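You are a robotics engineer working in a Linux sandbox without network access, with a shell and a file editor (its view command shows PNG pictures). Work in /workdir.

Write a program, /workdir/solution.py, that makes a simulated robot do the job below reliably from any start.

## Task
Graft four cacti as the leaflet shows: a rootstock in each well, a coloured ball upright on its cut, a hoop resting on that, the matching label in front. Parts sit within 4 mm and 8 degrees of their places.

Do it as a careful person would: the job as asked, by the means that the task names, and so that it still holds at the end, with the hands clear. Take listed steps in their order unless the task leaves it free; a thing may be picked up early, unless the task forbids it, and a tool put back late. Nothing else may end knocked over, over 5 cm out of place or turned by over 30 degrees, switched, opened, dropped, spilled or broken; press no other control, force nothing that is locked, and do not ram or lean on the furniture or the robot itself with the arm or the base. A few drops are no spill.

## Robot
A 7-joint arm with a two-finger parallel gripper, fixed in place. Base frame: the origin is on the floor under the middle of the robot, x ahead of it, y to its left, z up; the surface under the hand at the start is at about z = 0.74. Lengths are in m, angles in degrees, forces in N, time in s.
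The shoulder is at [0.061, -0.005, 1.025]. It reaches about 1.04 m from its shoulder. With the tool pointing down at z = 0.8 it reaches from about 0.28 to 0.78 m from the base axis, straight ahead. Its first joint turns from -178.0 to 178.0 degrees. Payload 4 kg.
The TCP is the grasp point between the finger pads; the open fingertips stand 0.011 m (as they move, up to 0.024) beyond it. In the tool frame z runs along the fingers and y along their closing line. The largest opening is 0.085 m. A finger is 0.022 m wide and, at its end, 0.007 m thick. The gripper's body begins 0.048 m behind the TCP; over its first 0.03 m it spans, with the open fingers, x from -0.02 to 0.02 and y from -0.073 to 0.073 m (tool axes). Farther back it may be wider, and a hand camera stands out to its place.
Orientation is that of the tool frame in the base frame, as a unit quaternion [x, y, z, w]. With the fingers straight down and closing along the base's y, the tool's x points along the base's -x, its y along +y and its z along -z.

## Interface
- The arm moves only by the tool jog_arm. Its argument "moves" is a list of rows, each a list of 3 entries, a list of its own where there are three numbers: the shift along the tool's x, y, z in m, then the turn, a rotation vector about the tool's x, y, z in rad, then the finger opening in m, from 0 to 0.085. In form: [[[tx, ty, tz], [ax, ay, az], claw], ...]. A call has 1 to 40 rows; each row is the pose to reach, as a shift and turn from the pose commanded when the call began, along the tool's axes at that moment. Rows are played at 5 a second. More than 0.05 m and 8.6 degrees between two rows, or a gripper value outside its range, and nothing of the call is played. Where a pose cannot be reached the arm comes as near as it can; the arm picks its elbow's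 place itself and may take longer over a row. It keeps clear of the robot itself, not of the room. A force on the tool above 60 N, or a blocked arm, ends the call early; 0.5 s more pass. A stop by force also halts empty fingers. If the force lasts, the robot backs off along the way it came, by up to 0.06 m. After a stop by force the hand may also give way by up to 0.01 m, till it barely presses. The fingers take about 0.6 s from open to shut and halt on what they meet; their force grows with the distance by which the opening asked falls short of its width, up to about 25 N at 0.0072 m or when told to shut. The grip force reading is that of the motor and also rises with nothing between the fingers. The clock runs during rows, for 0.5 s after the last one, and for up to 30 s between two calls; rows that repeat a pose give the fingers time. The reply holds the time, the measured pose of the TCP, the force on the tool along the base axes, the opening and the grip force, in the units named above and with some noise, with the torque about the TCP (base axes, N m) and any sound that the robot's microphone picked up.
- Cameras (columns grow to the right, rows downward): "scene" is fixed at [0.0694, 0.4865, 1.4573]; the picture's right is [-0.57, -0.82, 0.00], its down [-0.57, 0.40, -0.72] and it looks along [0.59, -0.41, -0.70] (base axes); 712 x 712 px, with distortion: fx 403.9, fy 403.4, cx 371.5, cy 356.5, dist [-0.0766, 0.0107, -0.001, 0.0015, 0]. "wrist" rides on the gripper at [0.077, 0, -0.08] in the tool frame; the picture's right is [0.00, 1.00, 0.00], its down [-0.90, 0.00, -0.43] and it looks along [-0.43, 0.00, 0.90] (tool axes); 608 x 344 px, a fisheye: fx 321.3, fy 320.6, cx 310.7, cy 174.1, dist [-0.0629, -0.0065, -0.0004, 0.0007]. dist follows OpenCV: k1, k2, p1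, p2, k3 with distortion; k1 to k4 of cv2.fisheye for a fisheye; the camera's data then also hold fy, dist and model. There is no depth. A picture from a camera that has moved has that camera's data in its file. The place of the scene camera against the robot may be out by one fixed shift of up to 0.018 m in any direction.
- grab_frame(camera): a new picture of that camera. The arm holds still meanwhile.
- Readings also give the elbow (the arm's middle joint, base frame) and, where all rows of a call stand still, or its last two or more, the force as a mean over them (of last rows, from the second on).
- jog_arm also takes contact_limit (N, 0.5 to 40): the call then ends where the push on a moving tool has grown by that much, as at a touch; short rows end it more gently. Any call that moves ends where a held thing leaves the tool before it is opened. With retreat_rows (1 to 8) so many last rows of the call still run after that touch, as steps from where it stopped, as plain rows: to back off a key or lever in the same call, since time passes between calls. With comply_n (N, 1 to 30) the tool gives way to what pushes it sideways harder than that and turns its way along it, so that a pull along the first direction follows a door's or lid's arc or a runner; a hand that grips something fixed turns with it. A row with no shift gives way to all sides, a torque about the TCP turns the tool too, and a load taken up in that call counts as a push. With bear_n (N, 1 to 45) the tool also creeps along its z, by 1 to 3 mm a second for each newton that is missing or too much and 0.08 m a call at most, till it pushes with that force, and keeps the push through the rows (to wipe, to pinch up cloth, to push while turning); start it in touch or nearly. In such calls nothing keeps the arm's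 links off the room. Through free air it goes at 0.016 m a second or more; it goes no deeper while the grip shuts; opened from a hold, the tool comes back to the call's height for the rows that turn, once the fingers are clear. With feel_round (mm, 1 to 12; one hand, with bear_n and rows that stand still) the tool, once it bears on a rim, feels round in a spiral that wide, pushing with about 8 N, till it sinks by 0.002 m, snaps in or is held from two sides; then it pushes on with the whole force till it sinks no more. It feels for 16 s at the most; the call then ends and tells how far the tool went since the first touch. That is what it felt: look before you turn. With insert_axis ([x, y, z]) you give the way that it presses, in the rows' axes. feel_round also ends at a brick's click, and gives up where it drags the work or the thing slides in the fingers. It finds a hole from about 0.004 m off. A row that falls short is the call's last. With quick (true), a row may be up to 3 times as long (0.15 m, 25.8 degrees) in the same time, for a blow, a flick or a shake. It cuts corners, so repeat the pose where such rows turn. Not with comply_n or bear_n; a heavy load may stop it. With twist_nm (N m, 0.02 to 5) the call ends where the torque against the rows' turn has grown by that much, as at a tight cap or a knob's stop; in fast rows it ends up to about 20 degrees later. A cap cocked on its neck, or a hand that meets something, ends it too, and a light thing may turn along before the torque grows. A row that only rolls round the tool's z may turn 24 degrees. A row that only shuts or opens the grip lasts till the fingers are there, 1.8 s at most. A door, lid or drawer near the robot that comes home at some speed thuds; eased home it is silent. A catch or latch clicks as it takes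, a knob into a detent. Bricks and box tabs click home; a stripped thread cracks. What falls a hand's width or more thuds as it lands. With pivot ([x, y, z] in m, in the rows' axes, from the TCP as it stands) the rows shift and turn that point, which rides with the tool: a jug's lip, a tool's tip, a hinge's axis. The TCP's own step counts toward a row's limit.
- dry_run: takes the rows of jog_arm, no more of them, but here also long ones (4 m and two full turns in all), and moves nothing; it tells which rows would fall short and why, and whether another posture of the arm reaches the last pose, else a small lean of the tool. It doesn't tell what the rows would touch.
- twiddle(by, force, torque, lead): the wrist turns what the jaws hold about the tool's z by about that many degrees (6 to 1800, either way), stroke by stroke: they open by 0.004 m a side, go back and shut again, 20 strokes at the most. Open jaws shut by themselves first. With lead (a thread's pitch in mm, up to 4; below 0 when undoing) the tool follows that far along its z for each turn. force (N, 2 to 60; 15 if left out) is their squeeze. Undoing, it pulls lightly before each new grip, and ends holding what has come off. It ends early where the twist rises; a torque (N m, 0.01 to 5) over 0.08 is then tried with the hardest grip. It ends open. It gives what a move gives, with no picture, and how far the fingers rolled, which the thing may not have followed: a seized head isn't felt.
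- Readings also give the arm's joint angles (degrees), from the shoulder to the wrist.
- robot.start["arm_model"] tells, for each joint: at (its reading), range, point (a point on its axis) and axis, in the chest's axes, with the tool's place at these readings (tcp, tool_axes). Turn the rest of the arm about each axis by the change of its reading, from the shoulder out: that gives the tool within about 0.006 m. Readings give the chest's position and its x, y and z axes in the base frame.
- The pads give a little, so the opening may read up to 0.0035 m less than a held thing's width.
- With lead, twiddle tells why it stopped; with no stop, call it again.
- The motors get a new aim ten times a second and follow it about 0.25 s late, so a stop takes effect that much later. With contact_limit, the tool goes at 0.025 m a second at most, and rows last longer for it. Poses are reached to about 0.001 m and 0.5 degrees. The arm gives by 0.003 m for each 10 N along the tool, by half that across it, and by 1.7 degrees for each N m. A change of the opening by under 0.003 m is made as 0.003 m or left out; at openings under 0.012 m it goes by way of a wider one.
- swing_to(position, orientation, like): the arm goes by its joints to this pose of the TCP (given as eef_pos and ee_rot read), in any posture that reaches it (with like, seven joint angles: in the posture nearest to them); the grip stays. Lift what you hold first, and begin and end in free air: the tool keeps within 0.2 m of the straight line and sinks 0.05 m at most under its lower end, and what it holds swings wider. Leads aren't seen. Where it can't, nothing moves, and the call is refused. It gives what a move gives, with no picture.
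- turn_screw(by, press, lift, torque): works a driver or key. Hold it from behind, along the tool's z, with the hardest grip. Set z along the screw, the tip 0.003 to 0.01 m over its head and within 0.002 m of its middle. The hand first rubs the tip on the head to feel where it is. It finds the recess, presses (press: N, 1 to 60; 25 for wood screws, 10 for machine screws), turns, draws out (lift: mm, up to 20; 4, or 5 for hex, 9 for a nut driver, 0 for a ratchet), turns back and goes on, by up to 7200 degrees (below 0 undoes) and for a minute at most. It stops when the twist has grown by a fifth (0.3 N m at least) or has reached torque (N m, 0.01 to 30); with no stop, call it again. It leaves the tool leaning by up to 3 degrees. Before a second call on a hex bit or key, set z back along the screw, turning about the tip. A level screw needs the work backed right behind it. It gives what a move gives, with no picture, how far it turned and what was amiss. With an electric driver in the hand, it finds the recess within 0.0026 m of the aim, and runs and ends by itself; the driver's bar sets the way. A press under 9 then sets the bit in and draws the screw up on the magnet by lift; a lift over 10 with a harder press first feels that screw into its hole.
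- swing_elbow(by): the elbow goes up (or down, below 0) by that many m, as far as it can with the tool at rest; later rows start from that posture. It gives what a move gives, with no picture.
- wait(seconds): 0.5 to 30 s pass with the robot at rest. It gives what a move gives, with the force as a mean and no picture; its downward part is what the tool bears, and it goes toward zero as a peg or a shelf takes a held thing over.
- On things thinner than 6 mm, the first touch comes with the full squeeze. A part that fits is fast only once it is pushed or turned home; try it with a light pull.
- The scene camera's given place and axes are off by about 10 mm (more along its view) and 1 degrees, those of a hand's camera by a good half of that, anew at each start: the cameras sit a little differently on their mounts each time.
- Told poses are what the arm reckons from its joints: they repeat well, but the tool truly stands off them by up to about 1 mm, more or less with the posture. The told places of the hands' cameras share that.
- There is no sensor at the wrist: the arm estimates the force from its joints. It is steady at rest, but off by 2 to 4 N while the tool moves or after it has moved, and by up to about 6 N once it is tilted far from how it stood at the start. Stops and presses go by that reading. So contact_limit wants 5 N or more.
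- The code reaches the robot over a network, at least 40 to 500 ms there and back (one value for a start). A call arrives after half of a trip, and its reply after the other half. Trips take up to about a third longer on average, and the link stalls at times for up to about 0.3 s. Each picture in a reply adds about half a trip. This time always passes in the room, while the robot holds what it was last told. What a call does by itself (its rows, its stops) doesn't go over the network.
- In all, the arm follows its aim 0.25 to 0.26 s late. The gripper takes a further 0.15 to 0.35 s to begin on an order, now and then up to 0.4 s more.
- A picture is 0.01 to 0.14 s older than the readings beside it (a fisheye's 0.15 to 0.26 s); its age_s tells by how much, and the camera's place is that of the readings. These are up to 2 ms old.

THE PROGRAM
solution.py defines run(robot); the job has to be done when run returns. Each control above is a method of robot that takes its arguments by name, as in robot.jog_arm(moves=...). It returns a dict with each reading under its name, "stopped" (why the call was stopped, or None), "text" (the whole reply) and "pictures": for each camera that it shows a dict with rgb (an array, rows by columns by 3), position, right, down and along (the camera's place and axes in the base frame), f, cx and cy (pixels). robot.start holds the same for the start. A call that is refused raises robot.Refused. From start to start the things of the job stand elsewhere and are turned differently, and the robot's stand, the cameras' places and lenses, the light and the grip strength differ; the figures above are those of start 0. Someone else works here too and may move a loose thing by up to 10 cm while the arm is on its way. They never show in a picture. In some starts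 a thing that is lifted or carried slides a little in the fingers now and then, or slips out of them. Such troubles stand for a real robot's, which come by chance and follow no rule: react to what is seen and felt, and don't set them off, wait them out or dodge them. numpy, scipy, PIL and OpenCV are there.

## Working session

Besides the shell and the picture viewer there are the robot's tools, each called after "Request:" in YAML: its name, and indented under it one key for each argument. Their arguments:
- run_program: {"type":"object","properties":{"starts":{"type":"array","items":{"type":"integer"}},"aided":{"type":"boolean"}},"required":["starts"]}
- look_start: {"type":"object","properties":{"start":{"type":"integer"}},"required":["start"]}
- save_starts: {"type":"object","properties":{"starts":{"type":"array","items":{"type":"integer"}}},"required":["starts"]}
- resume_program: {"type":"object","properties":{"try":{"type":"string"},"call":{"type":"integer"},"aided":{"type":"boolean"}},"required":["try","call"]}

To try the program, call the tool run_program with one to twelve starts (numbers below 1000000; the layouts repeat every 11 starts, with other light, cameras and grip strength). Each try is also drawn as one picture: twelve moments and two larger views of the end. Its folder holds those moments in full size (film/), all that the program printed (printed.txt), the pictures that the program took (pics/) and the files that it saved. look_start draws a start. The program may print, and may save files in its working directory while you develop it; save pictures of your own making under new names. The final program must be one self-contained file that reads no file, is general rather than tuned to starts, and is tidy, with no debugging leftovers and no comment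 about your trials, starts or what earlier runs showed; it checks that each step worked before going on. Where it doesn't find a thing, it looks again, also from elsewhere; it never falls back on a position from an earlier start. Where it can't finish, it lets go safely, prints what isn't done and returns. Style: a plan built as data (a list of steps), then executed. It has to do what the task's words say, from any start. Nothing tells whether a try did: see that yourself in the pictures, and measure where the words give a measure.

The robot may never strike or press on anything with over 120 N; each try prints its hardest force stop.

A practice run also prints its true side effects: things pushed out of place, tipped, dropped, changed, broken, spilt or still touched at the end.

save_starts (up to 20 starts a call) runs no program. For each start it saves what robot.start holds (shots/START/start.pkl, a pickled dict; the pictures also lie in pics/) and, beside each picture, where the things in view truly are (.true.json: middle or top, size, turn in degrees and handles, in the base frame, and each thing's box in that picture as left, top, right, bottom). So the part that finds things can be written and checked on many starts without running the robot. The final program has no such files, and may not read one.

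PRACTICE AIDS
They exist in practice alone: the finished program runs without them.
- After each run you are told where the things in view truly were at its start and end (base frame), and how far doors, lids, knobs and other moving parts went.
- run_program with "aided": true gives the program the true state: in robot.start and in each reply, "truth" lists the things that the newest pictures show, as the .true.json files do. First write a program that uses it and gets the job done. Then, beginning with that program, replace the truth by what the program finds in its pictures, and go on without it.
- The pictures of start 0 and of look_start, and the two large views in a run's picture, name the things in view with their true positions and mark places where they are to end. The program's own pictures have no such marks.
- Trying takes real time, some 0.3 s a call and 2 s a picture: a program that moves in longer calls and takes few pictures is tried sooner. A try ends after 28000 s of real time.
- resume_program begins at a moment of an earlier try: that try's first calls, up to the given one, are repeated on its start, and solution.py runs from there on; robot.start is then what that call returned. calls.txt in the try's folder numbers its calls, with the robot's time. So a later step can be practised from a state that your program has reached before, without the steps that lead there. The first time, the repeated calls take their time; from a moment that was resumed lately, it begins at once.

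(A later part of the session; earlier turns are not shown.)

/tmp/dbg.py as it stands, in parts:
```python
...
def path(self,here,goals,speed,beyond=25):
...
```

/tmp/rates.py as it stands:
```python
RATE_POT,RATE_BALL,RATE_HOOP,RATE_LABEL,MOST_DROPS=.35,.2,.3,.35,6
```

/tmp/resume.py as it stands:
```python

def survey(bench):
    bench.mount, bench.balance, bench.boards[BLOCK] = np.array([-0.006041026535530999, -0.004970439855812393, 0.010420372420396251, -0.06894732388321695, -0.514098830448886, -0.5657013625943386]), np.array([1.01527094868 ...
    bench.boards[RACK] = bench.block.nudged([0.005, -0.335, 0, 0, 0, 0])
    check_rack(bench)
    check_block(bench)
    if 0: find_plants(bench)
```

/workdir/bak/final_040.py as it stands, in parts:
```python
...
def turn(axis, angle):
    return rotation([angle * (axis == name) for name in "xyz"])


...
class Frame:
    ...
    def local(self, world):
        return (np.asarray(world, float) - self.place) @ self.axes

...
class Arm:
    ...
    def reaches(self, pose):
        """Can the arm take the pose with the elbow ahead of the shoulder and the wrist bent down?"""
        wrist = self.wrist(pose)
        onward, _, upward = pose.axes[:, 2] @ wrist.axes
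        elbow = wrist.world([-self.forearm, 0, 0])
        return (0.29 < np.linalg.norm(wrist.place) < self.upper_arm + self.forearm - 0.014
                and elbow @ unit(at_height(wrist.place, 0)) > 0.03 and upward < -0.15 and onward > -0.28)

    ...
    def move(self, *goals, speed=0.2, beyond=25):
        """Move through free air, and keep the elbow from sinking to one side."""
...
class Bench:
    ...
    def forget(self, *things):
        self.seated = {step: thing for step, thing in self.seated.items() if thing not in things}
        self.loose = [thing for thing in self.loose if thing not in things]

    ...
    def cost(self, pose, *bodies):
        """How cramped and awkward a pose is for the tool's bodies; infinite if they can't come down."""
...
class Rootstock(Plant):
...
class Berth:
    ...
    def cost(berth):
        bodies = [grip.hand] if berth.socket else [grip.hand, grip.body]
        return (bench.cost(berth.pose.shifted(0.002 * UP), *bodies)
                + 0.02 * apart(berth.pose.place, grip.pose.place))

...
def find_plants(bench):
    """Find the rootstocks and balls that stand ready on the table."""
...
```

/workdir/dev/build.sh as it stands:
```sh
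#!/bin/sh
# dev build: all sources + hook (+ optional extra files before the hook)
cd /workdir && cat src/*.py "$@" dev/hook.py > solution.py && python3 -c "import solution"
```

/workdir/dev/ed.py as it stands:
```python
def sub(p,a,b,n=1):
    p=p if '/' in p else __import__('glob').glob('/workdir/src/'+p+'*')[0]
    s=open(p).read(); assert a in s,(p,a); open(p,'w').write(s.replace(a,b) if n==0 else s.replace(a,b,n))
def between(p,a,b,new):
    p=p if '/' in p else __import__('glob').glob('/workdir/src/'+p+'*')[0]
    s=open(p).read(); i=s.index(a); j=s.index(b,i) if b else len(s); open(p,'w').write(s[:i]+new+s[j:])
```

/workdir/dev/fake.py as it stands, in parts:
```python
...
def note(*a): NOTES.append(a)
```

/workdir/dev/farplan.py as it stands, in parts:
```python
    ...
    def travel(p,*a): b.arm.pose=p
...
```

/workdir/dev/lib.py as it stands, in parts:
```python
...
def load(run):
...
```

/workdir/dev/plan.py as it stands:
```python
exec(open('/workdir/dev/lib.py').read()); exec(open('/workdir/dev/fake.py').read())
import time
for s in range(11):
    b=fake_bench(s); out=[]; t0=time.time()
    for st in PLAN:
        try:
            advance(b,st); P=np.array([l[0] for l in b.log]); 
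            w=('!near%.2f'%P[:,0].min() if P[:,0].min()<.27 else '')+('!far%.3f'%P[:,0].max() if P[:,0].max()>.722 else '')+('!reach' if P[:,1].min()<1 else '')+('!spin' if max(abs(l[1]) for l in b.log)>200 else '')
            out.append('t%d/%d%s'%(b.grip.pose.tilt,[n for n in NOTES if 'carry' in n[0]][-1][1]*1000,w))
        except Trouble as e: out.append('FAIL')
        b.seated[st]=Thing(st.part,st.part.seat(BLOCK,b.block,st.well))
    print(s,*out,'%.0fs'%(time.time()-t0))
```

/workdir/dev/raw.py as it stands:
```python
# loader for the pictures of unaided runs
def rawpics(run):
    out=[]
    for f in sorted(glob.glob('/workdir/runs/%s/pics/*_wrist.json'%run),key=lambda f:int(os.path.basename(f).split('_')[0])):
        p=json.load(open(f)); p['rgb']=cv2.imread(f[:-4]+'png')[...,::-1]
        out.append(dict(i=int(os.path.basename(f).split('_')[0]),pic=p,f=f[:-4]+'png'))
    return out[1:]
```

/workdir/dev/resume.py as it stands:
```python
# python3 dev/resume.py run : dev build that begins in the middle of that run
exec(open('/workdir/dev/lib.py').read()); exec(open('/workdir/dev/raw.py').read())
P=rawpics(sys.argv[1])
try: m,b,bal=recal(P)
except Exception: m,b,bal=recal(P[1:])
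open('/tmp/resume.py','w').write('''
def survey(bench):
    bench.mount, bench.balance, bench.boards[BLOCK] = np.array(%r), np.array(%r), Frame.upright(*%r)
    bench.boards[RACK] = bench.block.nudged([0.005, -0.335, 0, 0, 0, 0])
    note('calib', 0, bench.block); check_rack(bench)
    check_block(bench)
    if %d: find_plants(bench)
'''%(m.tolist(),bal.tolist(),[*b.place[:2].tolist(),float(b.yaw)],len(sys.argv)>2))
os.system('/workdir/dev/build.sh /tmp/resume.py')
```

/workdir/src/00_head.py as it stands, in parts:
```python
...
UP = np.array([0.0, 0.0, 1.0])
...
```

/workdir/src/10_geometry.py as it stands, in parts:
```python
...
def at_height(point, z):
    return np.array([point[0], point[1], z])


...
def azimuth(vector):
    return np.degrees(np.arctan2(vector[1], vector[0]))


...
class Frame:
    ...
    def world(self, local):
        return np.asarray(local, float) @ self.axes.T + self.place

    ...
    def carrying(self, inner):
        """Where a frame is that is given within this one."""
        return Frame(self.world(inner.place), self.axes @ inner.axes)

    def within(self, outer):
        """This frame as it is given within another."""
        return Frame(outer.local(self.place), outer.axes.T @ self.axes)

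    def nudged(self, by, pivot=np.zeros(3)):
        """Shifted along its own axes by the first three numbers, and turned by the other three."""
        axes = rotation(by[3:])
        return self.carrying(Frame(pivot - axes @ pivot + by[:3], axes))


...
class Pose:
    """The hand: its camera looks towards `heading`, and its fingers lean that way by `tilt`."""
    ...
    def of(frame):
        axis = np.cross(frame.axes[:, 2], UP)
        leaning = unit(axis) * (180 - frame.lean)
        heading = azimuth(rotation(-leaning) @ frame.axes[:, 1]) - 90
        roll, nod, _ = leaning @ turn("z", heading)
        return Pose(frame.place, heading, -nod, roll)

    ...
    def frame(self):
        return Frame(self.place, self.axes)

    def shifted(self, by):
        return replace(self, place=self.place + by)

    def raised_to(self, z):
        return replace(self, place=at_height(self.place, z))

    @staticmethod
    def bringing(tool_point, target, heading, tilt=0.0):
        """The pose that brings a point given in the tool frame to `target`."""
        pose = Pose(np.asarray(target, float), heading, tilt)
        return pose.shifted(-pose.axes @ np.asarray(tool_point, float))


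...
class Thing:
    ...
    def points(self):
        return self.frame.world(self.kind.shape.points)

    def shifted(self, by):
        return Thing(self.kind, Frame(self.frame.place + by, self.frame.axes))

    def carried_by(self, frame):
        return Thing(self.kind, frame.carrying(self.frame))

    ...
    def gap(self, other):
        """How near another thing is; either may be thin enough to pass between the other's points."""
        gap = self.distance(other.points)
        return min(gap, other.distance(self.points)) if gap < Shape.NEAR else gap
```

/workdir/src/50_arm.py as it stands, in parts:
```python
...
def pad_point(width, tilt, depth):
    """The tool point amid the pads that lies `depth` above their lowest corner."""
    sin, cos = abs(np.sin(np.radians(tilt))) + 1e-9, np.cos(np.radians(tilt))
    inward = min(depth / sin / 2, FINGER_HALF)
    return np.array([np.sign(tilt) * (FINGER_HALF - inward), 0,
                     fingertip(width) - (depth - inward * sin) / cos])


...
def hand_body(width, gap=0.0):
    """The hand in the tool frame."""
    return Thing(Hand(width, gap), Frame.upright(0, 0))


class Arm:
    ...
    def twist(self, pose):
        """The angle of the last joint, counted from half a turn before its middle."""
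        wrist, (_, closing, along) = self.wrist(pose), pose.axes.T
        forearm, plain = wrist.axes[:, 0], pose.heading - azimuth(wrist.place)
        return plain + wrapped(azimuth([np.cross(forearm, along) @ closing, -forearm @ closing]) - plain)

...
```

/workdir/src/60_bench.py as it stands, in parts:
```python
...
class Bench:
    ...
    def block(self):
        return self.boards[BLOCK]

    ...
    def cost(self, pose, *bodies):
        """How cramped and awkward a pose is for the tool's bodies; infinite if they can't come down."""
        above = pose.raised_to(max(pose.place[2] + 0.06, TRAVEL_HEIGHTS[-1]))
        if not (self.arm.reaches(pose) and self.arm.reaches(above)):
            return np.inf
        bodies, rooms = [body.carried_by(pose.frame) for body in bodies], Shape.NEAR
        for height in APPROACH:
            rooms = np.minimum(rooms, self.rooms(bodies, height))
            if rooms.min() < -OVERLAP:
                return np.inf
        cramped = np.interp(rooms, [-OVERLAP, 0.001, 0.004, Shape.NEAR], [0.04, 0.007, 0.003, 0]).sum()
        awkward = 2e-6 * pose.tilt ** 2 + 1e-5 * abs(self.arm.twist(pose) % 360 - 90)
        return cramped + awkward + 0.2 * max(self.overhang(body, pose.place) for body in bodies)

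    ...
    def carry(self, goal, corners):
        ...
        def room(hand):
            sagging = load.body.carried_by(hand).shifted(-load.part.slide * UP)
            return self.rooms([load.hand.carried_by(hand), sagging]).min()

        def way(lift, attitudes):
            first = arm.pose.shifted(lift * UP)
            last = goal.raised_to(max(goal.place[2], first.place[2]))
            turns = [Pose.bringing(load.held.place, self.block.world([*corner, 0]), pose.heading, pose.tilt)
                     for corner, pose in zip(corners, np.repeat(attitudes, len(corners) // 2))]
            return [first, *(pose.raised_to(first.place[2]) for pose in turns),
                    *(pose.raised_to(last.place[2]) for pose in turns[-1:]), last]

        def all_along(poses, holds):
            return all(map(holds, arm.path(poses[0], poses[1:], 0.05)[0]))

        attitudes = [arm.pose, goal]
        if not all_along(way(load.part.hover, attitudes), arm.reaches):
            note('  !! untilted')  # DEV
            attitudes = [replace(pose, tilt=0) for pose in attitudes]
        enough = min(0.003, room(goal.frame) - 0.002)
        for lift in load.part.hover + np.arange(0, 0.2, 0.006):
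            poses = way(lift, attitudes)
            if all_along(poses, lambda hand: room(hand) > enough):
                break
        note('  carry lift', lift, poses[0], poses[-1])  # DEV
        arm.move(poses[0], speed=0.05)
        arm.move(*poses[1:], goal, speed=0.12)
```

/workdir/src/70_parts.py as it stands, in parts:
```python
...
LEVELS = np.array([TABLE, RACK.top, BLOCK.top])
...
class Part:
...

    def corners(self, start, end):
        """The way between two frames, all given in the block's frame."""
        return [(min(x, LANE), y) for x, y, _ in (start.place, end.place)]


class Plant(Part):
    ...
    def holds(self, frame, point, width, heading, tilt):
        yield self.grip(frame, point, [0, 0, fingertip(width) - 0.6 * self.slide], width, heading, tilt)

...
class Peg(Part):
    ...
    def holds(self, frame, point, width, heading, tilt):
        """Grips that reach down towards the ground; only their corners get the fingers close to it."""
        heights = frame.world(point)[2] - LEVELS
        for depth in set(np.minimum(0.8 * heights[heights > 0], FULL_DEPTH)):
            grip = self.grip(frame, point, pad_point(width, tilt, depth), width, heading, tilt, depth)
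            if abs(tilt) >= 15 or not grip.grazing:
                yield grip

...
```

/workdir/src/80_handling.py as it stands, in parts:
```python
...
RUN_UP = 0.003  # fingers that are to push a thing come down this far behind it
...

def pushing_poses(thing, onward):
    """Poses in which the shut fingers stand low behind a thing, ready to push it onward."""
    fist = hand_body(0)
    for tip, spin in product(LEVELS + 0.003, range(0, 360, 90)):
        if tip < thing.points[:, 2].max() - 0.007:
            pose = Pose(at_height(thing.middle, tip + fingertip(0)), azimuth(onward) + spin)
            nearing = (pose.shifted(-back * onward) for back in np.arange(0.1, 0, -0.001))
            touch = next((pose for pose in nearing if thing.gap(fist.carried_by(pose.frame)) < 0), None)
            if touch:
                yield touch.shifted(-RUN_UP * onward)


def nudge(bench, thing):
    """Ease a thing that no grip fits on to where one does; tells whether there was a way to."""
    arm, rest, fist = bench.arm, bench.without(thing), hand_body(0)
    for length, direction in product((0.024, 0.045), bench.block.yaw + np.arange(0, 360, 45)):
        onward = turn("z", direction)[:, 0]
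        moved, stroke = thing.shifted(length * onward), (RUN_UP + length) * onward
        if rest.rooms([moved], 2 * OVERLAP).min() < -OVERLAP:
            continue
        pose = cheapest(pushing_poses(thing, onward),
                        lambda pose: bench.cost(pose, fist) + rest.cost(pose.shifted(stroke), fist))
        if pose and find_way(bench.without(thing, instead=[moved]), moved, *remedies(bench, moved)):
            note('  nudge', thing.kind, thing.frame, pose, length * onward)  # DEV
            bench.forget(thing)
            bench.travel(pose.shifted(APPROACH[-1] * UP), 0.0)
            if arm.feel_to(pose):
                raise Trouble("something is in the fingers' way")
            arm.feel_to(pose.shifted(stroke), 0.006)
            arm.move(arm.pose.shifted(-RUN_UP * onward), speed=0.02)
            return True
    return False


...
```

```bash
cd /workdir && export OMP_NUM_THREADS=1; python3 - <<'E'
exec(open('dev/ed.py').read())
sub('10','''    def bringing(tool_point, target, heading, tilt=0.0):''','''    def bringing(tool_point, target, heading, tilt=0.0, roll=0.0):''')
sub('10','''Pose(np.asarray(target, float), heading, tilt)''','''Pose(np.asarray(target, float), heading, tilt, roll)''')
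sub('70','''    def corners(self, start, end):
        return [start.place[:2], end.place[:2]]
''','''    def holds(self, frame, *handle_and_attitude):
        """Rolled round a lying pot, the hand reaches it farther out."""
        for grip, roll in product(super().holds(frame, *handle_and_attitude), (0, 9, -9, 18, -18)):
            rolled = frame.nudged([0, 0, 0, 0, 0, roll]).carrying(grip.pose.frame.within(frame))
            yield replace(grip, pose=Pose.of(rolled))

    def corners(self, start, end):
        return [start.place[:2], end.place[:2]]
''')
sub('60','''        awkward = 2e-6 * pose.tilt ** 2 + 1e-5 * abs(self.arm.twist(pose) % 360 - 90)''','''        awkward = 2e-6 * pose.tilt ** 2 + 4e-4 * abs(pose.roll) + 1e-5 * abs(self.arm.twist(pose) % 360 - 90)''')
between('60','''        def way(lift, attitudes):''','''        note('  carry lift''','''        def way(lift, attitudes):
            first = arm.pose.shifted(lift * UP)
            last = goal.raised_to(max(goal.place[2], first.place[2]))
            turns = [pose.shifted(self.block.world([*corner, 0]) - pose.frame.world(load.held.place))
                     for corner, pose in zip(corners, np.repeat(attitudes, len(corners) // 2))]
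            return [first, *(pose.raised_to(first.place[2]) for pose in turns),
                    *(pose.raised_to(last.place[2]) for pose in turns[-1:]), last]

        def along(poses):
            return arm.path(poses[0], poses[1:], 0.05)[0]

        attitudes = max([arm.pose, goal], [replace(arm.pose, tilt=0), replace(goal, tilt=0)],
                        key=lambda pair: np.mean([*map(arm.reaches, along(way(load.part.hover, pair)))]))
        if attitudes[1] is not goal: note('  !! untilted')  # DEV
        enough = min(0.003, room(goal.frame) - 0.002)
        for lift in load.part.hover + np.arange(0, 0.2, 0.006):
            poses = way(lift, attitudes)
            if all(room(hand) > enough for hand in along(poses)):
                break
''')
sub('10','''    def bringing(tool_point, target, heading, tilt=0.0, roll=0.0):''','''    def bringing(tool_point, target, heading, tilt=0.0):''')
sub('10','''Pose(np.asarray(target, float), heading, tilt, roll)''','''Pose(np.asarray(target, float), heading, tilt)''')
between('80','def pushing_poses','def nudge','''def pushing_poses(thing, onward):
    """Poses in which the shut fingers stand low behind a thing, or lean over it, ready to push it onward."""
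    fist = hand_body(0)
    for tip, (spin, tilt) in product(LEVELS + 0.003, [(0, 0), (90, 0), (180, 0), (270, 0), (180, 35)]):
        if tip < thing.points[:, 2].max() - 0.007:
            pose = Pose.bringing(pad_point(0, tilt, 0), at_height(thing.middle, tip),
                                 azimuth(onward) + spin, tilt)
            nearing = (pose.shifted(-back * onward) for back in np.arange(0.1, 0, -0.001))
            touch = next((pose for pose in nearing if thing.gap(fist.carried_by(pose.frame)) < 0), None)
            if touch:
                yield touch.shifted(-RUN_UP * onward)


''')
E
time python3 dev/farplan.py 220 pot
```

```text
pot
  Counter({'s': 181, 'ls': 33, 'Ns': 5, '!s': 1})
  6s
  !s #210 L1 done2 (0.178 0.263) r0.763 lean87 top-161
real	3m36.604s
user	7m8.543s
sys	0m0.265s
```

```bash
cd /workdir && export OMP_NUM_THREADS=1; sed -n 124,137p runs/040_start5001/calls.txt | cut -c1-150; python3 dev/resume.py 040_start5001 plants; cat dev/inj.sh; cat dev/inj*.py | head -80
```

```text
124 307.6 s jog_arm
125 308.0 s grab_frame
126 309.5 s jog_arm
127 313.0 s jog_arm
128 313.4 s grab_frame
129 314.8 s jog_arm
130 317.5 s jog_arm
131 317.8 s grab_frame
132 328.7 s jog_arm
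133 330.8 s jog_arm
134 337.5 s jog_arm
135 339.7 s swing_elbow
136 340.1 s grab_frame
137 342.7 s jog_arm
#!/bin/sh
# inj.sh pot ball hoop label most
cd /workdir && echo "RATE_POT,RATE_BALL,RATE_HOOP,RATE_LABEL,MOST_DROPS=$1,$2,$3,$4,$5" > /tmp/rates.py && dev/build.sh /tmp/rates.py dev/inject.py
# ---- development: make held parts fall
import os as _os
_RATES = dict(Rootstock=RATE_POT, Ball=RATE_BALL, Hoop=RATE_HOOP, Label=RATE_LABEL)
_carry, _play = Bench.carry, Arm.play
_drop = dict(left=None, count=0)
def _carry_dropping(self, goal, corners):
    dice = _drop.setdefault('dice', np.random.default_rng(int(abs(self.mount[0]) * 1e9)))
    if _drop['count'] < MOST_DROPS and dice.random() < _RATES[type(self.arm.load.part).__name__] * (1 if self.arm.hand.carrying(self.arm.load.held).lean < 10 else 0.2):
        _drop.update(left=int(dice.random() < 0.7), at=dice.random())
    _carry(self, goal, corners)
def _play_dropping(self, goals, speed, beyond=25, **options):
    if self.load is None: _drop['left'] = None
    if _drop['left'] is None: return _play(self, goals, speed, beyond, **options)
    if _drop['left'] > 0:
        _drop['left'] -= 1; return _play(self, goals, speed, beyond, **options)
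    _drop['left'] = None; _drop['count'] += 1
    frames, last = self.path(self.pose, goals, speed, beyond)
    k = int(_drop['at'] * len(frames)); frames = (frames + frames[-1:] * 4)[:k + 3]
    note('  !! DROP', self.load.part, k, frames[-1])
    opens = [self.opening] * k + [min(self.load.width + 0.006, 0.085)] * 6 + [self.opening] * 4
    frames += frames[-1:] * 7
    for first in range(0, len(frames), 40):
        batch = frames[first:first + 40]
        rows = [[row.place.tolist(), Rotation.from_matrix(row.axes).as_rotvec().tolist(), o] for row, o in zip((frame.within(self.aim) for frame in batch), opens[first:])]
        self.reading = self.robot.jog_arm(moves=rows); self.aim = batch[-1]
        if self.reading['stopped']: break
    self.adopt_measured(); self.load = None
    raise Trouble("it slipped out of the fingers")
Bench.carry, Arm.play = _carry_dropping, _play_dropping
```

Request:
resume_program:
  try: "040_start5001"
  call: 136
  aided: true

```text
start 5001: the program ran to its end; ended at 1697 s after 539 calls; force stops 0; side effects: none; picture: runs/041_start5001/film.png
truly, at the start (base frame, m): potted rootstock middle [0.624, 0.231, 0.785], turned -112.0 degrees; red cactus ball middle [0.514, 0.338, 0.753], turned -78.0 degrees; grafting hoop middle [0.654, -0.265, 0.812], turned 4.0 degrees; red plant label middle [0.568, -0.32, 0.782], turned -86.0 degrees; potted rootstock middle [0.627, 0.379, 0.785], turned -38.0 degrees; yellow cactus ball middle [0.429, 0.139, 0.753], turned -104.0 degrees; grafting hoop middle [0.658, -0.315, 0.812], turned 4.0 degrees; yellow plant label middle [0.575, -0.42, 0.782], turned -86.0 degrees; potted rootstock middle [0.751, 0.274, 0.785], turned -69.0 degrees; pink cactus ball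 middle [0.467, 0.445, 0.753], turned -123.0 degrees; grafting hoop middle [0.661, -0.365, 0.812], turned 4.0 degrees; pink plant label middle [0.564, -0.27, 0.782], turned -86.0 degrees; potted rootstock middle [0.754, 0.378, 0.785], turned -106.0 degrees; orange cactus ball middle [0.423, 0.24, 0.753], turned -123.0 degrees; grafting hoop middle [0.665, -0.415, 0.812], turned 4.0 degrees; orange plant label middle [0.571, -0.37, 0.782], turned -86.0 degrees
truly, at the end (base frame, m): potted rootstock middle [0.637, -0.123, 0.795], turned -135.0 degrees; red cactus ball middle [0.62, 0.115, 0.853], turned -104.0 degrees; grafting hoop middle [0.62, 0.115, 0.818], turned 4.0 degrees; red plant label middle [0.555, 0.111, 0.788], turned -86.0 degrees; potted rootstock middle [0.626, 0.036, 0.795], turned -64.0 degrees; yellow cactus ball middle [0.626, 0.034, 0.853], turned -115.0 degrees; grafting hoop middle [0.626, 0.036, 0.818], turned 4.0 degrees; yellow plant label middle [0.559, 0.031, 0.788], turned -86.0 degrees; potted rootstock middle [0.632, -0.043, 0.795], turned -50.0 degrees; pink cactus ball middle [0.632, -0.045, 0.853], turned -178.0 degrees; grafting hoop middle [0.633, -0.044, 0.818], turned 4.0 degrees; pink plant label middle [0.567, -0.049, 0.788], turned -86.0 degrees; potted rootstock middle [0.62, 0.116, 0.795], turned -106.0 degrees; orange cactus ball middle [0.638, -0.124, 0.853], turned -160.0 degrees; grafting hoop middle [0.639, -0.124, 0.818], turned 4.0 degrees; orange plant label middle [0.572, -0.129, 0.788], turned -86.0 degrees
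Trouble with the orange ball at well 4: it slipped out of the fingers.
Trouble with the orange label at well 4: it slipped out of the fingers.
All four cacti are grafted.
```

```bash
cd /workdir && python3 dev/story.py 041_start5001 | cut -c1-200 | head -40; grep -n -A12 -m1 "relocate rootstock" runs/041_start5001/out.txt | cut -c1-220; python3 dev/judge.py 041
```

```text
; missing rootstock []; ex rootstock F(154 228 22 8° 87°) e2 tilt 84
48 == rootstock at well 1; > rootstock F(154 228 22 8° 87°) P(153 223 33 104° 20°) 0.05 store P(16 290 50 113° -67°) (); missing rootstock []; ex rootstock F(19 283 43 -82° 1°) e2 tilt 0
88 == rootstock at well 1; > rootstock F(19 283 45 -82° 0°) P(19 283 50 116° 0°) 0.05 berths P(-0 120 60 92° -0°) (0,)
110 == red ball at well 1; > red ball F(-90 349 11 -4° 0°) P(-90 349 26 126° 0°) 0.03 berths P(-0 120 126 100° -0°) (0,)
131 == yellow ball at well 2; > yellow ball F(-189 158 11 -4° 0°) P(-189 158 26 106° 0°) 0.03 berths P(0 40 126 95° -0°) (1,)
152 == pink ball at well 3; > pink ball F(-130 460 11 -4° 0°) P(-130 460 26 136° 0°) 0.03 berths P(0 -40 126 80° -0°) (2,)
174 == orange ball at well 4; > orange ball F(-189 259 11 -4° 0°) P(-189 259 26 116° 0°) 0.03 berths P(0 -120 126 75° -0°) (3,); LEFT; missing orange ball []; ex orange ball F(-137 -101 15 -18° 130°) 
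221 == orange ball at well 4; > orange ball F(-137 -101 15 -18° 130°) P(-145 -111 28 52° 45°) 0.03 lying P(-190 -201 33 -115° 2°) (); missing orange ball []; ex orange ball F(-190 -200 15 154° 89°) e1
266 == orange ball at well 4; > orange ball F(-190 -200 15 154° 89°) P(-185 -190 29 -116° 40°) 0.03 store P(-187 -187 23 79° -49°) (); missing orange ball []; ex orange ball F(-189 -202 11 -136° 1°) e
310 == orange ball at well 4; > orange ball F(-189 -202 11 44° 0°) P(-189 -202 26 56° 0°) 0.03 berths P(0 -120 126 72° -0°) (3,)
334 == hoop at well 1; > hoop F(5 -260 134 0° 0°) P(-21 -260 141 0° 10°) 0.016 berths P(-26 120 147 0° 10°) (0,)
359 == hoop at well 2; > hoop F(5 -310 134 0° 0°) P(-21 -310 141 0° 10°) 0.016 berths P(-27 40 147 0° 10°) (1,)
381 == hoop at well 3; > hoop F(7 -361 134 0° 0°) P(-20 -361 141 0° 10°) 0.016 berths P(-26 -40 147 0° 10°) (2,)
403 == hoop at well 4; > hoop F(7 -411 134 0° 0°) P(-20 -411 141 0° 10°) 0.016 berths P(-26 -120 147 0° 10°) (3,)
424 == red label at well 1; > red label F(-83 -311 62 0° 0°) P(-83 -291 77 -90° 19°) 0.002 berths P(-66 140 83 -90° 19°) (0,)
448 == yellow label at well 2; > yellow label F(-83 -411 62 0° 0°) P(-83 -391 77 -90° 19°) 0.002 berths P(-66 60 83 -90° 19°) (1,)
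472 == pink label at well 3; > pink label F(-83 -261 62 -0° 0°) P(-83 -241 77 -90° 19°) 0.002 berths P(-66 -20 83 -90° 19°) (2,)
496 == orange label at well 4; > orange label F(-83 -361 62 0° 0°) P(-83 -341 77 -90° 19°) 0.002 berths P(-66 -100 83 -90° 19°) (3,); LEFT
515 == orange label at well 4; > orange label F(-83 -361 62 -0° 0°) P(-83 -341 77 -90° 19°) 0.002 berths P(-66 -100 83 -90° 19°) (3,)
46:  relocate rootstock F(0.7665 0.2345 0.7625 y11.6 l87.0) P(0.7660 0.2302 0.7734 h-252.3 t19.8) 0.05 store_berths P(0.6241 0.2868 0.7896 h477.3 t-67.0) ()
47-  [pic 51]
48-   shows 1.0
49-  width 0.0497 18.8 [0.6, -1.8, 0.6]
50-  carry lift 0.046 P(0.7660 0.2302 0.8194 h107.7 t19.8) P(0.6241 0.2868 0.8356 h477.3 t-67.0)
51-  down [ 0.944 -0.373 -1.374]
52-  [pic 65]
53-  [pic 67]
54-   fit rootstock 2 F(0.6263 0.0365 0.7935 y4.1 l0.0) 0.7054 moved [ 0.056  0.093 -1.462] TRUE-est [-0.3 -0.5  1.5] yaw -64.0 tilt 0
55-   fit rootstock 2 F(0.6322 -0.0431 0.7935 y4.1 l0.0) 0.6794 moved [ 0.172  0.333 -1.459] TRUE-est [-0.2  0.1  1.5] yaw -50.0 tilt 0
56-   fit rootstock 2 F(0.6364 -0.1227 0.7948 y4.1 l0.0) 0.7165 moved [-1.339  0.497 -0.204] TRUE-est [ 1.6 -0.3  0.2] yaw -135.0 tilt 0
57-  [pic 69]
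58-  !! missing rootstock []
041_start5001 | OK  | root 0.7mm 0° | actus 2.4mm 0° | hoop 1.5mm 0° | plant 1.6mm 4°
```

```bash
cd /workdir && cat > dev/topple.py <<'E'
# ---- development: topple the two farthest pots, then do stage 1 only
_survey, _next = survey, next_step
def survey(bench):
    _survey(bench)
    dice = np.random.default_rng(int(abs(bench.mount[0]) * 1e9))
    pots = sorted((t for t in bench.loose if t.kind == Rootstock()), key=lambda t: -np.hypot(*t.frame.place[:2]))[:2]
    for t in pots:
        az = azimuth(t.frame.place)
        for _ in range(20):
            d = turn('z', az + dice.choice([-90, 90]) + dice.uniform(-30, 30))[:, 0]
            p = Pose.bringing([0, 0, .02], at_height(t.frame.place, 0.82) - 0.045 * d, az, 30)
            q = p.shifted(0.06 * d)
            if bench.cost(p, hand_body(0)) < 0.03 and bench.arm.reaches(q) and bench.block.local(t.frame.place + .09 * d)[1] > 0.19: break
        else: continue
        bench.travel(p.shifted(0.04 * UP), 0.0); bench.arm.move(p, q, speed=0.05); bench.arm.move(q.shifted(0.05 * UP))
        note('  !! DROP topple', t.frame, d)
    bench.forget(*(t for t in bench.loose if isinstance(t.kind, Plant)))
    find_plants(bench)
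def next_step(bench, tries):
    s = _next(bench, tries)
    return s if s and s.stage == 1 else None
E
dev/build.sh dev/topple.py
```

```text
(no output)
```

Request:
run_program:
  starts: [157,158,160,161,163,165]
  aided: true

```text
start 157: the program ran to its end; ended at 511 s after 210 calls; force stops 0; side effects: none; picture: runs/042_start157/film.png
truly, at the start (base frame, m): potted rootstock middle [0.659, 0.135, 0.785], turned 145.0 degrees; red cactus ball middle [0.509, 0.131, 0.753], turned -168.0 degrees; grafting hoop middle [0.539, -0.38, 0.812], turned -10.0 degrees; red plant label middle [0.441, -0.412, 0.782], turned -100.0 degrees; potted rootstock middle [0.656, 0.247, 0.785], turned -100.0 degrees; yellow cactus ball middle [0.585, 0.113, 0.753], turned -108.0 degrees; grafting hoop middle [0.53, -0.429, 0.812], turned -10.0 degrees; yellow plant label middle [0.424, -0.51, 0.782], turned -100.0 degrees; potted rootstock middle [0.788, 0.091, 0.785], turned -134.0 degrees; pink cactus ball middle [0.594, 0.328, 0.753], turned 55.0 degrees; grafting hoop middle [0.521, -0.479, 0.812], turned -10.0 degrees; pink plant label middle [0.45, -0.362, 0.782], turned -100.0 degrees; potted rootstock middle [0.85, 0.169, 0.785], turned -97.0 degrees; orange cactus ball middle [0.443, 0.119, 0.753], turned -70.0 degrees; grafting hoop middle [0.512, -0.528, 0.812], turned -10.0 degrees; orange plant label middle [0.433, -0.461, 0.782], turned -100.0 degrees
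truly, at the end (base frame, m): potted rootstock middle [0.559, -0.239, 0.795], turned 94.0 degrees; red cactus ball middle [0.509, 0.131, 0.753], turned -168.0 degrees; grafting hoop middle [0.539, -0.38, 0.812], turned -10.0 degrees; red plant label middle [0.441, -0.412, 0.782], turned -100.0 degrees; potted rootstock middle [0.587, -0.081, 0.795], turned -125.0 degrees; yellow cactus ball middle [0.585, 0.113, 0.753], turned -108.0 degrees; grafting hoop middle [0.53, -0.429, 0.812], turned -10.0 degrees; yellow plant label middle [0.424, -0.51, 0.782], turned -100.0 degrees; potted rootstock middle [0.573, -0.16, 0.795], turned -160.0 degrees; pink cactus ball middle [0.594, 0.328, 0.753], turned 55.0 degrees; grafting hoop middle [0.521, -0.479, 0.812], turned -10.0 degrees; pink plant label middle [0.45, -0.362, 0.782], turned -100.0 degrees; potted rootstock middle [0.602, -0.003, 0.795], turned -62.0 degrees; orange cactus ball middle [0.443, 0.119, 0.753], turned -70.0 degrees; grafting hoop middle [0.512, -0.528, 0.812], turned -10.0 degrees; orange plant label middle [0.433, -0.461, 0.782], turned -100.0 degrees
Not done: the red ball at well 1, the yellow ball at well 2, the pink ball at well 3, the orange ball at well 4, the hoop at well 1, the hoop at well 2, the hoop at well 3, the hoop at well 4, the red label at well 1, the yellow label at well 2, the pink label at well 3, the orange label at well 4.

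start 158: the program ran to its end; ended at 268 s after 122 calls; force stops 0; side effects: none; picture: runs/042_start158/film.png
truly, at the start (base frame, m): potted rootstock middle [0.602, 0.267, 0.785], turned -17.0 degrees; red cactus ball middle [0.488, 0.351, 0.753], turned -81.0 degrees; grafting hoop middle [0.645, -0.247, 0.812], turned 7.0 degrees; red plant label middle [0.562, -0.306, 0.782], turned -83.0 degrees; potted rootstock middle [0.559, 0.405, 0.785], turned -79.0 degrees; yellow cactus ball middle [0.497, 0.241, 0.753], turned -69.0 degrees; grafting hoop middle [0.652, -0.296, 0.812], turned 7.0 degrees; yellow plant label middle [0.575, -0.405, 0.782], turned -83.0 degrees; potted rootstock middle [0.706, 0.209, 0.785], turned -94.0 degrees; pink cactus ball middle [0.424, 0.46, 0.753], turned -10.0 degrees; grafting hoop middle [0.658, -0.346, 0.812], turned 7.0 degrees; pink plant label middle [0.556, -0.256, 0.782], turned -83.0 degrees; potted rootstock middle [0.684, 0.314, 0.785], turned -99.0 degrees; orange cactus ball middle [0.406, 0.204, 0.753], turned -101.0 degrees; grafting hoop middle [0.664, -0.396, 0.812], turned 7.0 degrees; orange plant label middle [0.569, -0.356, 0.782], turned -83.0 degrees
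truly, at the end (base frame, m): potted rootstock middle [0.613, -0.027, 0.795], turned -39.0 degrees; red cactus ball middle [0.488, 0.351, 0.753], turned -81.0 degrees; grafting hoop middle [0.645, -0.247, 0.812], turned 7.0 degrees; red plant label middle [0.562, -0.306, 0.782], turned -83.0 degrees; potted rootstock middle [0.592, 0.133, 0.795], turned -102.0 degrees; yellow cactus ball middle [0.497, 0.241, 0.753], turned -69.0 degrees; grafting hoop middle [0.652, -0.296, 0.812], turned 7.0 degrees; yellow plant label middle [0.575, -0.405, 0.782], turned -83.0 degrees; potted rootstock middle [0.623, -0.107, 0.795], turned -134.0 degrees; pink cactus ball middle [0.424, 0.46, 0.753], turned -10.0 degrees; grafting hoop middle [0.658, -0.346, 0.812], turned 7.0 degrees; pink plant label middle [0.556, -0.256, 0.782], turned -83.0 degrees; potted rootstock middle [0.602, 0.053, 0.795], turned -122.0 degrees; orange cactus ball middle [0.406, 0.204, 0.753], turned -101.0 degrees; grafting hoop middle [0.664, -0.396, 0.812], turned 7.0 degrees; orange plant label middle [0.569, -0.356, 0.782], turned -83.0 degrees
Not done: the red ball at well 1, the yellow ball at well 2, the pink ball at well 3, the orange ball at well 4, the hoop at well 1, the hoop at well 2, the hoop at well 3, the hoop at well 4, the red label at well 1, the yellow label at well 2, the pink label at well 3, the orange label at well 4.

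start 160: the program ran to its end; ended at 396 s after 160 calls; force stops 0; side effects: none; picture: runs/042_start160/film.png
truly, at the start (base frame, m): potted rootstock middle [0.583, 0.108, 0.785], turned -93.0 degrees; red cactus ball middle [0.541, 0.221, 0.753], turned -78.0 degrees; grafting hoop middle [0.621, -0.405, 0.812], turned 4.0 degrees; red plant label middle [0.535, -0.459, 0.782], turned -86.0 degrees; potted rootstock middle [0.604, 0.194, 0.785], turned -166.0 degrees; yellow cactus ball middle [0.428, -0.015, 0.753], turned -88.0 degrees; grafting hoop middle [0.625, -0.455, 0.812], turned 4.0 degrees; yellow plant label middle [0.541, -0.559, 0.782], turned -86.0 degrees; potted rootstock middle [0.685, 0.055, 0.785], turned -70.0 degrees; pink cactus ball middle [0.439, 0.196, 0.753], turned -110.0 degrees; grafting hoop middle [0.628, -0.505, 0.812], turned 4.0 degrees; pink plant label middle [0.531, -0.409, 0.782], turned -86.0 degrees; potted rootstock middle [0.725, 0.249, 0.785], turned -61.0 degrees; orange cactus ball middle [0.455, 0.14, 0.753], turned -117.0 degrees; grafting hoop middle [0.631, -0.555, 0.812], turned 4.0 degrees; orange plant label middle [0.538, -0.509, 0.782], turned -86.0 degrees
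truly, at the end (base frame, m): potted rootstock middle [0.602, -0.183, 0.795], turned -118.0 degrees; red cactus ball middle [0.541, 0.221, 0.753], turned -78.0 degrees; grafting hoop middle [0.621, -0.405, 0.812], turned 4.0 degrees; red plant label middle [0.535, -0.459, 0.782], turned -86.0 degrees; potted rootstock middle [0.59, -0.024, 0.795], turned 165.0 degrees; yellow cactus ball middle [0.428, -0.015, 0.753], turned -88.0 degrees; grafting hoop middle [0.625, -0.455, 0.812], turned 4.0 degrees; yellow plant label middle [0.541, -0.559, 0.782], turned -86.0 degrees; potted rootstock middle [0.607, -0.263, 0.795], turned -97.0 degrees; pink cactus ball middle [0.439, 0.196, 0.753], turned -110.0 degrees; grafting hoop middle [0.628, -0.505, 0.812], turned 4.0 degrees; pink plant label middle [0.531, -0.409, 0.782], turned -86.0 degrees; potted rootstock middle [0.596, -0.103, 0.795], turned -90.0 degrees; orange cactus ball middle [0.455, 0.14, 0.753], turned -117.0 degrees; grafting hoop middle [0.631, -0.555, 0.812], turned 4.0 degrees; orange plant label middle [0.538, -0.509, 0.782], turned -86.0 degrees
Trouble with the rootstock at well 1: it slipped out of the fingers.
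Not done: the red ball at well 1, the yellow ball at well 2, the pink ball at well 3, the orange ball at well 4, the hoop at well 1, the hoop at well 2, the hoop at well 3, the hoop at well 4, the red label at well 1, the yellow label at well 2, the pink label at well 3, the orange label at well 4.

start 161: the program ran to its end; ended at 837 s after 371 calls; force stops 0; side effects: none; picture: runs/042_start161/film.png
truly, at the start (base frame, m): potted rootstock middle [0.624, 0.231, 0.785], turned -112.0 degrees; red cactus ball middle [0.514, 0.337, 0.753], turned -78.0 degrees; grafting hoop middle [0.654, -0.265, 0.812], turned 4.0 degrees; red plant label middle [0.568, -0.32, 0.782], turned -86.0 degrees; potted rootstock middle [0.627, 0.379, 0.785], turned -38.0 degrees; yellow cactus ball middle [0.429, 0.139, 0.753], turned -104.0 degrees; grafting hoop middle [0.658, -0.315, 0.812], turned 4.0 degrees; yellow plant label middle [0.575, -0.42, 0.782], turned -86.0 degrees; potted rootstock middle [0.752, 0.274, 0.785], turned -69.0 degrees; pink cactus ball middle [0.467, 0.445, 0.753], turned -123.0 degrees; grafting hoop middle [0.661, -0.365, 0.812], turned 4.0 degrees; pink plant label middle [0.564, -0.27, 0.782], turned -86.0 degrees; potted rootstock middle [0.754, 0.378, 0.785], turned -106.0 degrees; orange cactus ball middle [0.423, 0.24, 0.753], turned -123.0 degrees; grafting hoop middle [0.665, -0.415, 0.812], turned 4.0 degrees; orange plant label middle [0.571, -0.37, 0.782], turned -86.0 degrees
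truly, at the end (base frame, m): potted rootstock middle [0.633, -0.044, 0.795], turned -138.0 degrees; red cactus ball middle [0.514, 0.337, 0.753], turned -78.0 degrees; grafting hoop middle [0.654, -0.265, 0.812], turned 4.0 degrees; red plant label middle [0.568, -0.32, 0.782], turned -86.0 degrees; potted rootstock middle [0.62, 0.116, 0.795], turned -63.0 degrees; yellow cactus ball middle [0.429, 0.139, 0.753], turned -104.0 degrees; grafting hoop middle [0.658, -0.315, 0.812], turned 4.0 degrees; yellow plant label middle [0.575, -0.42, 0.782], turned -86.0 degrees; potted rootstock middle [0.638, -0.124, 0.795], turned -52.0 degrees; pink cactus ball middle [0.467, 0.445, 0.753], turned -123.0 degrees; grafting hoop middle [0.661, -0.365, 0.812], turned 4.0 degrees; pink plant label middle [0.564, -0.27, 0.782], turned -86.0 degrees; potted rootstock middle [0.626, 0.036, 0.795], turned 34.0 degrees; orange cactus ball middle [0.423, 0.24, 0.753], turned -123.0 degrees; grafting hoop middle [0.665, -0.415, 0.812], turned 4.0 degrees; orange plant label middle [0.571, -0.37, 0.782], turned -86.0 degrees
Not done: the red ball at well 1, the yellow ball at well 2, the pink ball at well 3, the orange ball at well 4, the hoop at well 1, the hoop at well 2, the hoop at well 3, the hoop at well 4, the red label at well 1, the yellow label at well 2, the pink label at well 3, the orange label at well 4.

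start 163: the program ran to its end; ended at 293 s after 129 calls; force stops 0; side effects: none; picture: runs/042_start163/film.png
truly, at the start (base frame, m): potted rootstock middle [0.765, 0.01, 0.785], turned -131.0 degrees; red cactus ball middle [0.626, 0.108, 0.753], turned -100.0 degrees; grafting hoop middle [0.542, -0.381, 0.812], turned -10.0 degrees; red plant label middle [0.445, -0.412, 0.782], turned -100.0 degrees; potted rootstock middle [0.646, 0.195, 0.785], turned -80.0 degrees; yellow cactus ball middle [0.549, 0.118, 0.753], turned 4.0 degrees; grafting hoop middle [0.533, -0.43, 0.812], turned -10.0 degrees; yellow plant label middle [0.427, -0.51, 0.782], turned -100.0 degrees; potted rootstock middle [0.725, 0.107, 0.785], turned 52.0 degrees; pink cactus ball middle [0.695, 0.331, 0.753], turned -103.0 degrees; grafting hoop middle [0.524, -0.479, 0.812], turned -10.0 degrees; pink plant label middle [0.454, -0.363, 0.782], turned -100.0 degrees; potted rootstock middle [0.854, 0.117, 0.785], turned 62.0 degrees; orange cactus ball middle [0.448, 0.108, 0.753], turned -133.0 degrees; grafting hoop middle [0.515, -0.528, 0.812], turned -10.0 degrees; orange plant label middle [0.436, -0.461, 0.782], turned -100.0 degrees
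truly, at the end (base frame, m): potted rootstock middle [0.563, -0.239, 0.795], turned -154.0 degrees; red cactus ball middle [0.626, 0.108, 0.753], turned -100.0 degrees; grafting hoop middle [0.542, -0.381, 0.812], turned -10.0 degrees; red plant label middle [0.445, -0.412, 0.782], turned -100.0 degrees; potted rootstock middle [0.591, -0.081, 0.795], turned -105.0 degrees; yellow cactus ball middle [0.549, 0.118, 0.753], turned 4.0 degrees; grafting hoop middle [0.533, -0.43, 0.812], turned -10.0 degrees; yellow plant label middle [0.427, -0.51, 0.782], turned -100.0 degrees; potted rootstock middle [0.577, -0.16, 0.795], turned 27.0 degrees; pink cactus ball middle [0.695, 0.331, 0.753], turned -103.0 degrees; grafting hoop middle [0.524, -0.479, 0.812], turned -10.0 degrees; pink plant label middle [0.454, -0.363, 0.782], turned -100.0 degrees; potted rootstock middle [0.606, -0.004, 0.795], turned 19.0 degrees; orange cactus ball middle [0.448, 0.108, 0.753], turned -133.0 degrees; grafting hoop middle [0.515, -0.528, 0.812], turned -10.0 degrees; orange plant label middle [0.436, -0.461, 0.782], turned -100.0 degrees
Not done: the red ball at well 1, the yellow ball at well 2, the pink ball at well 3, the orange ball at well 4, the hoop at well 1, the hoop at well 2, the hoop at well 3, the hoop at well 4, the red label at well 1, the yellow label at well 2, the pink label at well 3, the orange label at well 4.

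start 165: the program ran to its end; ended at 478 s after 209 calls; force stops 0; side effects: none; picture: runs/042_start165/film.png
truly, at the start (base frame, m): potted rootstock middle [0.776, -0.052, 0.785], turned -69.0 degrees; red cactus ball middle [0.553, 0.107, 0.753], turned -122.0 degrees; grafting hoop middle [0.553, -0.415, 0.812], turned -13.0 degrees; red plant label middle [0.455, -0.442, 0.782], turned -103.0 degrees; potted rootstock middle [0.714, 0.206, 0.785], turned -80.0 degrees; yellow cactus ball middle [0.619, 0.06, 0.753], turned -114.0 degrees; grafting hoop middle [0.542, -0.464, 0.812], turned -13.0 degrees; yellow plant label middle [0.432, -0.539, 0.782], turned -103.0 degrees; potted rootstock middle [0.782, 0.088, 0.785], turned -95.0 degrees; pink cactus ball middle [0.577, 0.167, 0.753], turned -79.0 degrees; grafting hoop middle [0.53, -0.513, 0.812], turned -13.0 degrees; pink plant label middle [0.466, -0.393, 0.782], turned -103.0 degrees; potted rootstock middle [0.842, 0.152, 0.785], turned -110.0 degrees; orange cactus ball middle [0.538, 0.05, 0.753], turned -127.0 degrees; grafting hoop middle [0.519, -0.561, 0.812], turned -13.0 degrees; orange plant label middle [0.443, -0.49, 0.782], turned -103.0 degrees
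truly, at the end (base frame, m): potted rootstock middle [0.58, -0.276, 0.795], turned -82.0 degrees; red cactus ball middle [0.553, 0.107, 0.753], turned -122.0 degrees; grafting hoop middle [0.553, -0.415, 0.812], turned -13.0 degrees; red plant label middle [0.455, -0.442, 0.782], turned -103.0 degrees; potted rootstock middle [0.636, -0.041, 0.795], turned -108.0 degrees; yellow cactus ball middle [0.619, 0.06, 0.753], turned -114.0 degrees; grafting hoop middle [0.542, -0.464, 0.812], turned -13.0 degrees; yellow plant label middle [0.432, -0.539, 0.782], turned -103.0 degrees; potted rootstock middle [0.599, -0.198, 0.795], turned -109.0 degrees; pink cactus ball middle [0.577, 0.167, 0.753], turned -79.0 degrees; grafting hoop middle [0.53, -0.513, 0.812], turned -13.0 degrees; pink plant label middle [0.466, -0.393, 0.782], turned -103.0 degrees; potted rootstock middle [0.617, -0.119, 0.795], turned -123.0 degrees; orange cactus ball middle [0.538, 0.05, 0.753], turned -127.0 degrees; grafting hoop middle [0.519, -0.561, 0.812], turned -13.0 degrees; orange plant label middle [0.443, -0.49, 0.782], turned -103.0 degrees
Not done: the red ball at well 1, the yellow ball at well 2, the pink ball at well 3, the orange ball at well 4, the hoop at well 1, the hoop at well 2, the hoop at well 3, the hoop at well 4, the red label at well 1, the yellow label at well 2, the pink label at well 3, the orange label at well 4.
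```

```bash
cd /workdir && for s in 157 158 160 161 163 165; do echo "-- $s"; grep -E "DROP|relocate.*(store|lying|open)|nudge|no way|TROUBLE|examined|miss |cramped|untilted" runs/042_start$s/out.txt | cut -c1-170; done
```

```text
-- 157
  !! DROP topple F(0.8508 0.1712 0.7850 y0.0 l0.0) [ 0.063 -0.998  0.   ]
  !! DROP topple F(0.7889 0.0929 0.7850 y0.0 l0.0) [0.371 0.929 0.   ]
  examined rootstock [0.794 0.117 0.785] F(0.7925 0.1154 0.7877 y-35.7 l26.5) TRUE-est [ 0.5 -1.4  1.3] yaw -138.0 tilt 28
  relocate rootstock F(0.7925 0.1154 0.7877 y-35.7 l26.5) P(0.7911 0.1136 0.7992 h73.8 t10.3) 0.05 store_berths P(0.5515 0.1820 0.7944 h440.0 t36.5) ()
  examined rootstock [0.552 0.188 0.785] F(0.5527 0.1881 0.7841 y-111.3 l1.2) TRUE-est [ 0.3 -0.1  0.9] yaw -127.0 tilt 0
-- 158
  !! DROP topple F(0.6837 0.3129 0.7850 y0.0 l0.0) [-0.045  0.999  0.   ]
  !! DROP topple F(0.7074 0.2080 0.7850 y0.0 l0.0) [-0.636  0.772  0.   ]
-- 160
  !! DROP topple F(0.7243 0.2487 0.7850 y0.0 l0.0) [-0.456  0.89   0.   ]
  TROUBLE it slipped out of the fingers 
  examined rootstock [0.607 0.122 0.785] F(0.6068 0.1220 0.7840 y164.9 l1.1) TRUE-est [1.2 1.  1. ] yaw 176.0 tilt 0
-- 161
  !! DROP topple F(0.7547 0.3794 0.7850 y0.0 l0.0) [ 0.546 -0.838  0.   ]
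  !! DROP topple F(0.7504 0.2747 0.7850 y0.0 l0.0) [-0.645  0.764  0.   ]
  examined rootstock [0.708 0.335 0.77 ] F(0.7235 0.3186 0.7661 y-140.5 l81.9) TRUE-est [ 1.5 -2.6 -2.1] yaw -119.0 tilt 84
  examined rootstock [0.826 0.004 0.77 ] None None
  examined rootstock [ 0.804 -0.059  0.77 ] None None
  examined rootstock [0.798 0.32  0.77 ] F(0.7865 0.3401 0.7653 y156.3 l85.0) TRUE-est [ 0.5 -0.1 -1.3] yaw -136.0 tilt 84
  relocate rootstock F(0.7235 0.3186 0.7661 y-140.5 l81.9) P(0.7210 0.3159 0.7772 h-240.1 t5.2) 0.05 lying_berths P(0.4401 -0.0184 0.7765 h92.7 t2.9) ()
  examined rootstock [0.438 0.003 0.77 ] F(0.4413 -0.0184 0.7645 y-177.3 l83.1) TRUE-est [ 0.7 -1.6 -0.5] yaw -27.0 tilt 84
  relocate rootstock F(0.7865 0.3401 0.7653 y156.3 l85.0) P(0.7832 0.3385 0.7764 h-228.6 t-5.1) 0.05 lying_berths P(0.4547 -0.2184 0.7765 h249.5 t-6.0) ()
  examined rootstock [ 0.462 -0.197  0.77 ] F(0.4539 -0.2168 0.7643 y-179.0 l84.3) TRUE-est [-0.9 -1.2 -0.3] yaw -21.0 tilt 84
  relocate rootstock F(0.4413 -0.0184 0.7645 y-177.3 l83.1) P(0.4409 -0.0109 0.7734 h-267.4 t-40.0) 0.05 store_berths P(0.4445 -0.0244 0.7935 h123.6 t43.1) ()
  examined rootstock [ 0.44  -0.017  0.785] F(0.4402 -0.0173 0.7837 y55.3 l0.9) TRUE-est [-0.2 -0.7  1.3] yaw -45.0 tilt 0
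  relocate rootstock F(0.4539 -0.2168 0.7643 y-179.0 l84.3) P(0.4567 -0.2098 0.7733 h68.1 t-40.0) 0.05 store_berths P(0.4533 -0.2252 0.7934 h77.6 t44.3) ()
  examined rootstock [ 0.455 -0.218  0.785] F(0.4551 -0.2172 0.7840 y149.0 l1.4) TRUE-est [-0.1  0.2  1. ] yaw -1.0 tilt 0
-- 163
  !! DROP topple F(0.8532 0.1186 0.7850 y0.0 l0.0) [ 0.573 -0.819  0.   ]
  !! DROP topple F(0.7664 0.0111 0.7850 y0.0 l0.0) [-0.302  0.953  0.   ]
-- 165
  !! DROP topple F(0.8428 0.1530 0.7850 y0.0 l0.0) [-0.106 -0.994  0.   ]
  !! DROP topple F(0.7817 0.0877 0.7850 y0.0 l0.0) [ 0.418 -0.909  0.   ]
  examined rootstock [0.827 0.097 0.77 ] F(0.8349 0.1023 0.7634 y166.1 l85.7) TRUE-est [-0.9 -0.3  0.6] yaw -160.0 tilt 84
  relocate rootstock F(0.8349 0.1023 0.7634 y166.1 l85.7) P(0.8312 0.1007 0.7744 h85.5 t9.5) 0.05 store_berths P(0.4648 0.0900 0.7879 h103.3 t-75.7) ()
  examined rootstock [0.468 0.08  0.785] F(0.4677 0.0791 0.7840 y93.2 l1.3) TRUE-est [-0.7 -0.1  1. ] yaw -106.0 tilt 0
```

```bash
cd /workdir && export OMP_NUM_THREADS=1; python3 dev/plan.py 2>&1 | tail -15 | cut -c1-200; timeout 500 python3 dev/rollplan.py 44 pot ball
```

```text
0 t-10/57 t10/57 t0/57 t-20/57 t0/31 t0/31 t0/31 t0/13 t10/58 t10/58 t10/58 t10/52 t19/44 t19/44 t19/44 t19/44 19s
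1 t0/57 t0/57 t10/57 t0/57 t0/37 t0/13 t0/13 t0/13 t10/58 t10/58 t16/58 t28/52 t19/44 FAIL t19/44 t19/44 22s
2 t0/57 t20/64 t-10/57 t-20/57 t0/31 t0/13 t0/19 t0/13 t10/58 t10/58 t10/58 t10/52 t19/44 t19/44 t19/44 t19/44 20s
3 t0/57 t10/57 t0/57 t20/57 t0/31 t0/31 t0/31 t0/13 t10/58 t10/58 t10/58 t10/52 t19/44 t19/44 t19/44 t19/44 22s
4 t0/57 t0/57 t10/57 t0/57 t0/31 t0/31 t0/31 t0/13 t10/58 t10/58 t10/58 t10/52 t19/44 t19/44 t19/44 t19/44 23s
5 t-10/57 t0/57 t0/57 t0/57 t0/31 t0/13 t0/13 t0/13 t10/58 t10/58 t13/58 t22/52 t19/44 FAIL t19/44 t19/44 22s
6 t0/57 t0/57 t0/57 t-10/57 t0/37 t0/13 t0/37 t0/13 t10/58 t10/58 t16/58 t28/52 t19/44 t19/44 t19/44 t19/44 24s
7 t0/57 t10/57 t0/57 t20/57 t0/25 t0/13 t0/25 t0/13 t10/58 t10/58 t10/58 t10/52 t19/44 t19/44 t19/44 t19/44 20s
8 t0/57 t0/57 t0/57 t10/57 t0/37 t0/13 t0/13 t0/13 t10/58 t10/58 t10/58 t10/52 t19/44 t19/44 t19/44 t19/44 23s
9 t10/57 t0/57 t0/57 t-20/57 t0/37 t0/31 t-10/31 t0/13 t10/58 t10/58 t10/58 t10/52 t19/44 t19/44 t19/44 t19/44 19s
10 t0/57 t0/57 t0/57 t0/57 t0/13 t0/13 t0/13 t0/13 t10/58 t10/58 t10/58 t16/52 t19/44 t19/44 t19/44 t19/44 22s
pot
  Counter({'s': 17, 'Ns': 12, 'us': 7, 'ls': 3, 'Nls': 3, 'X': 1, 'Nus': 1})
  8s
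  X #3 L4 done3 (-0.075 0.202) z0.740 lean84 top-158
ball
  Counter({'ols': 12, 'os': 9, 'ls': 9, 's': 7, 'ouls': 4, 'uls': 1, 'ous': 1, 'us': 1})
  7s
```

```bash
cd /workdir && dev/inj.sh 0.2 0.2 0.3 0.3 5
```

```text
(no output)
```

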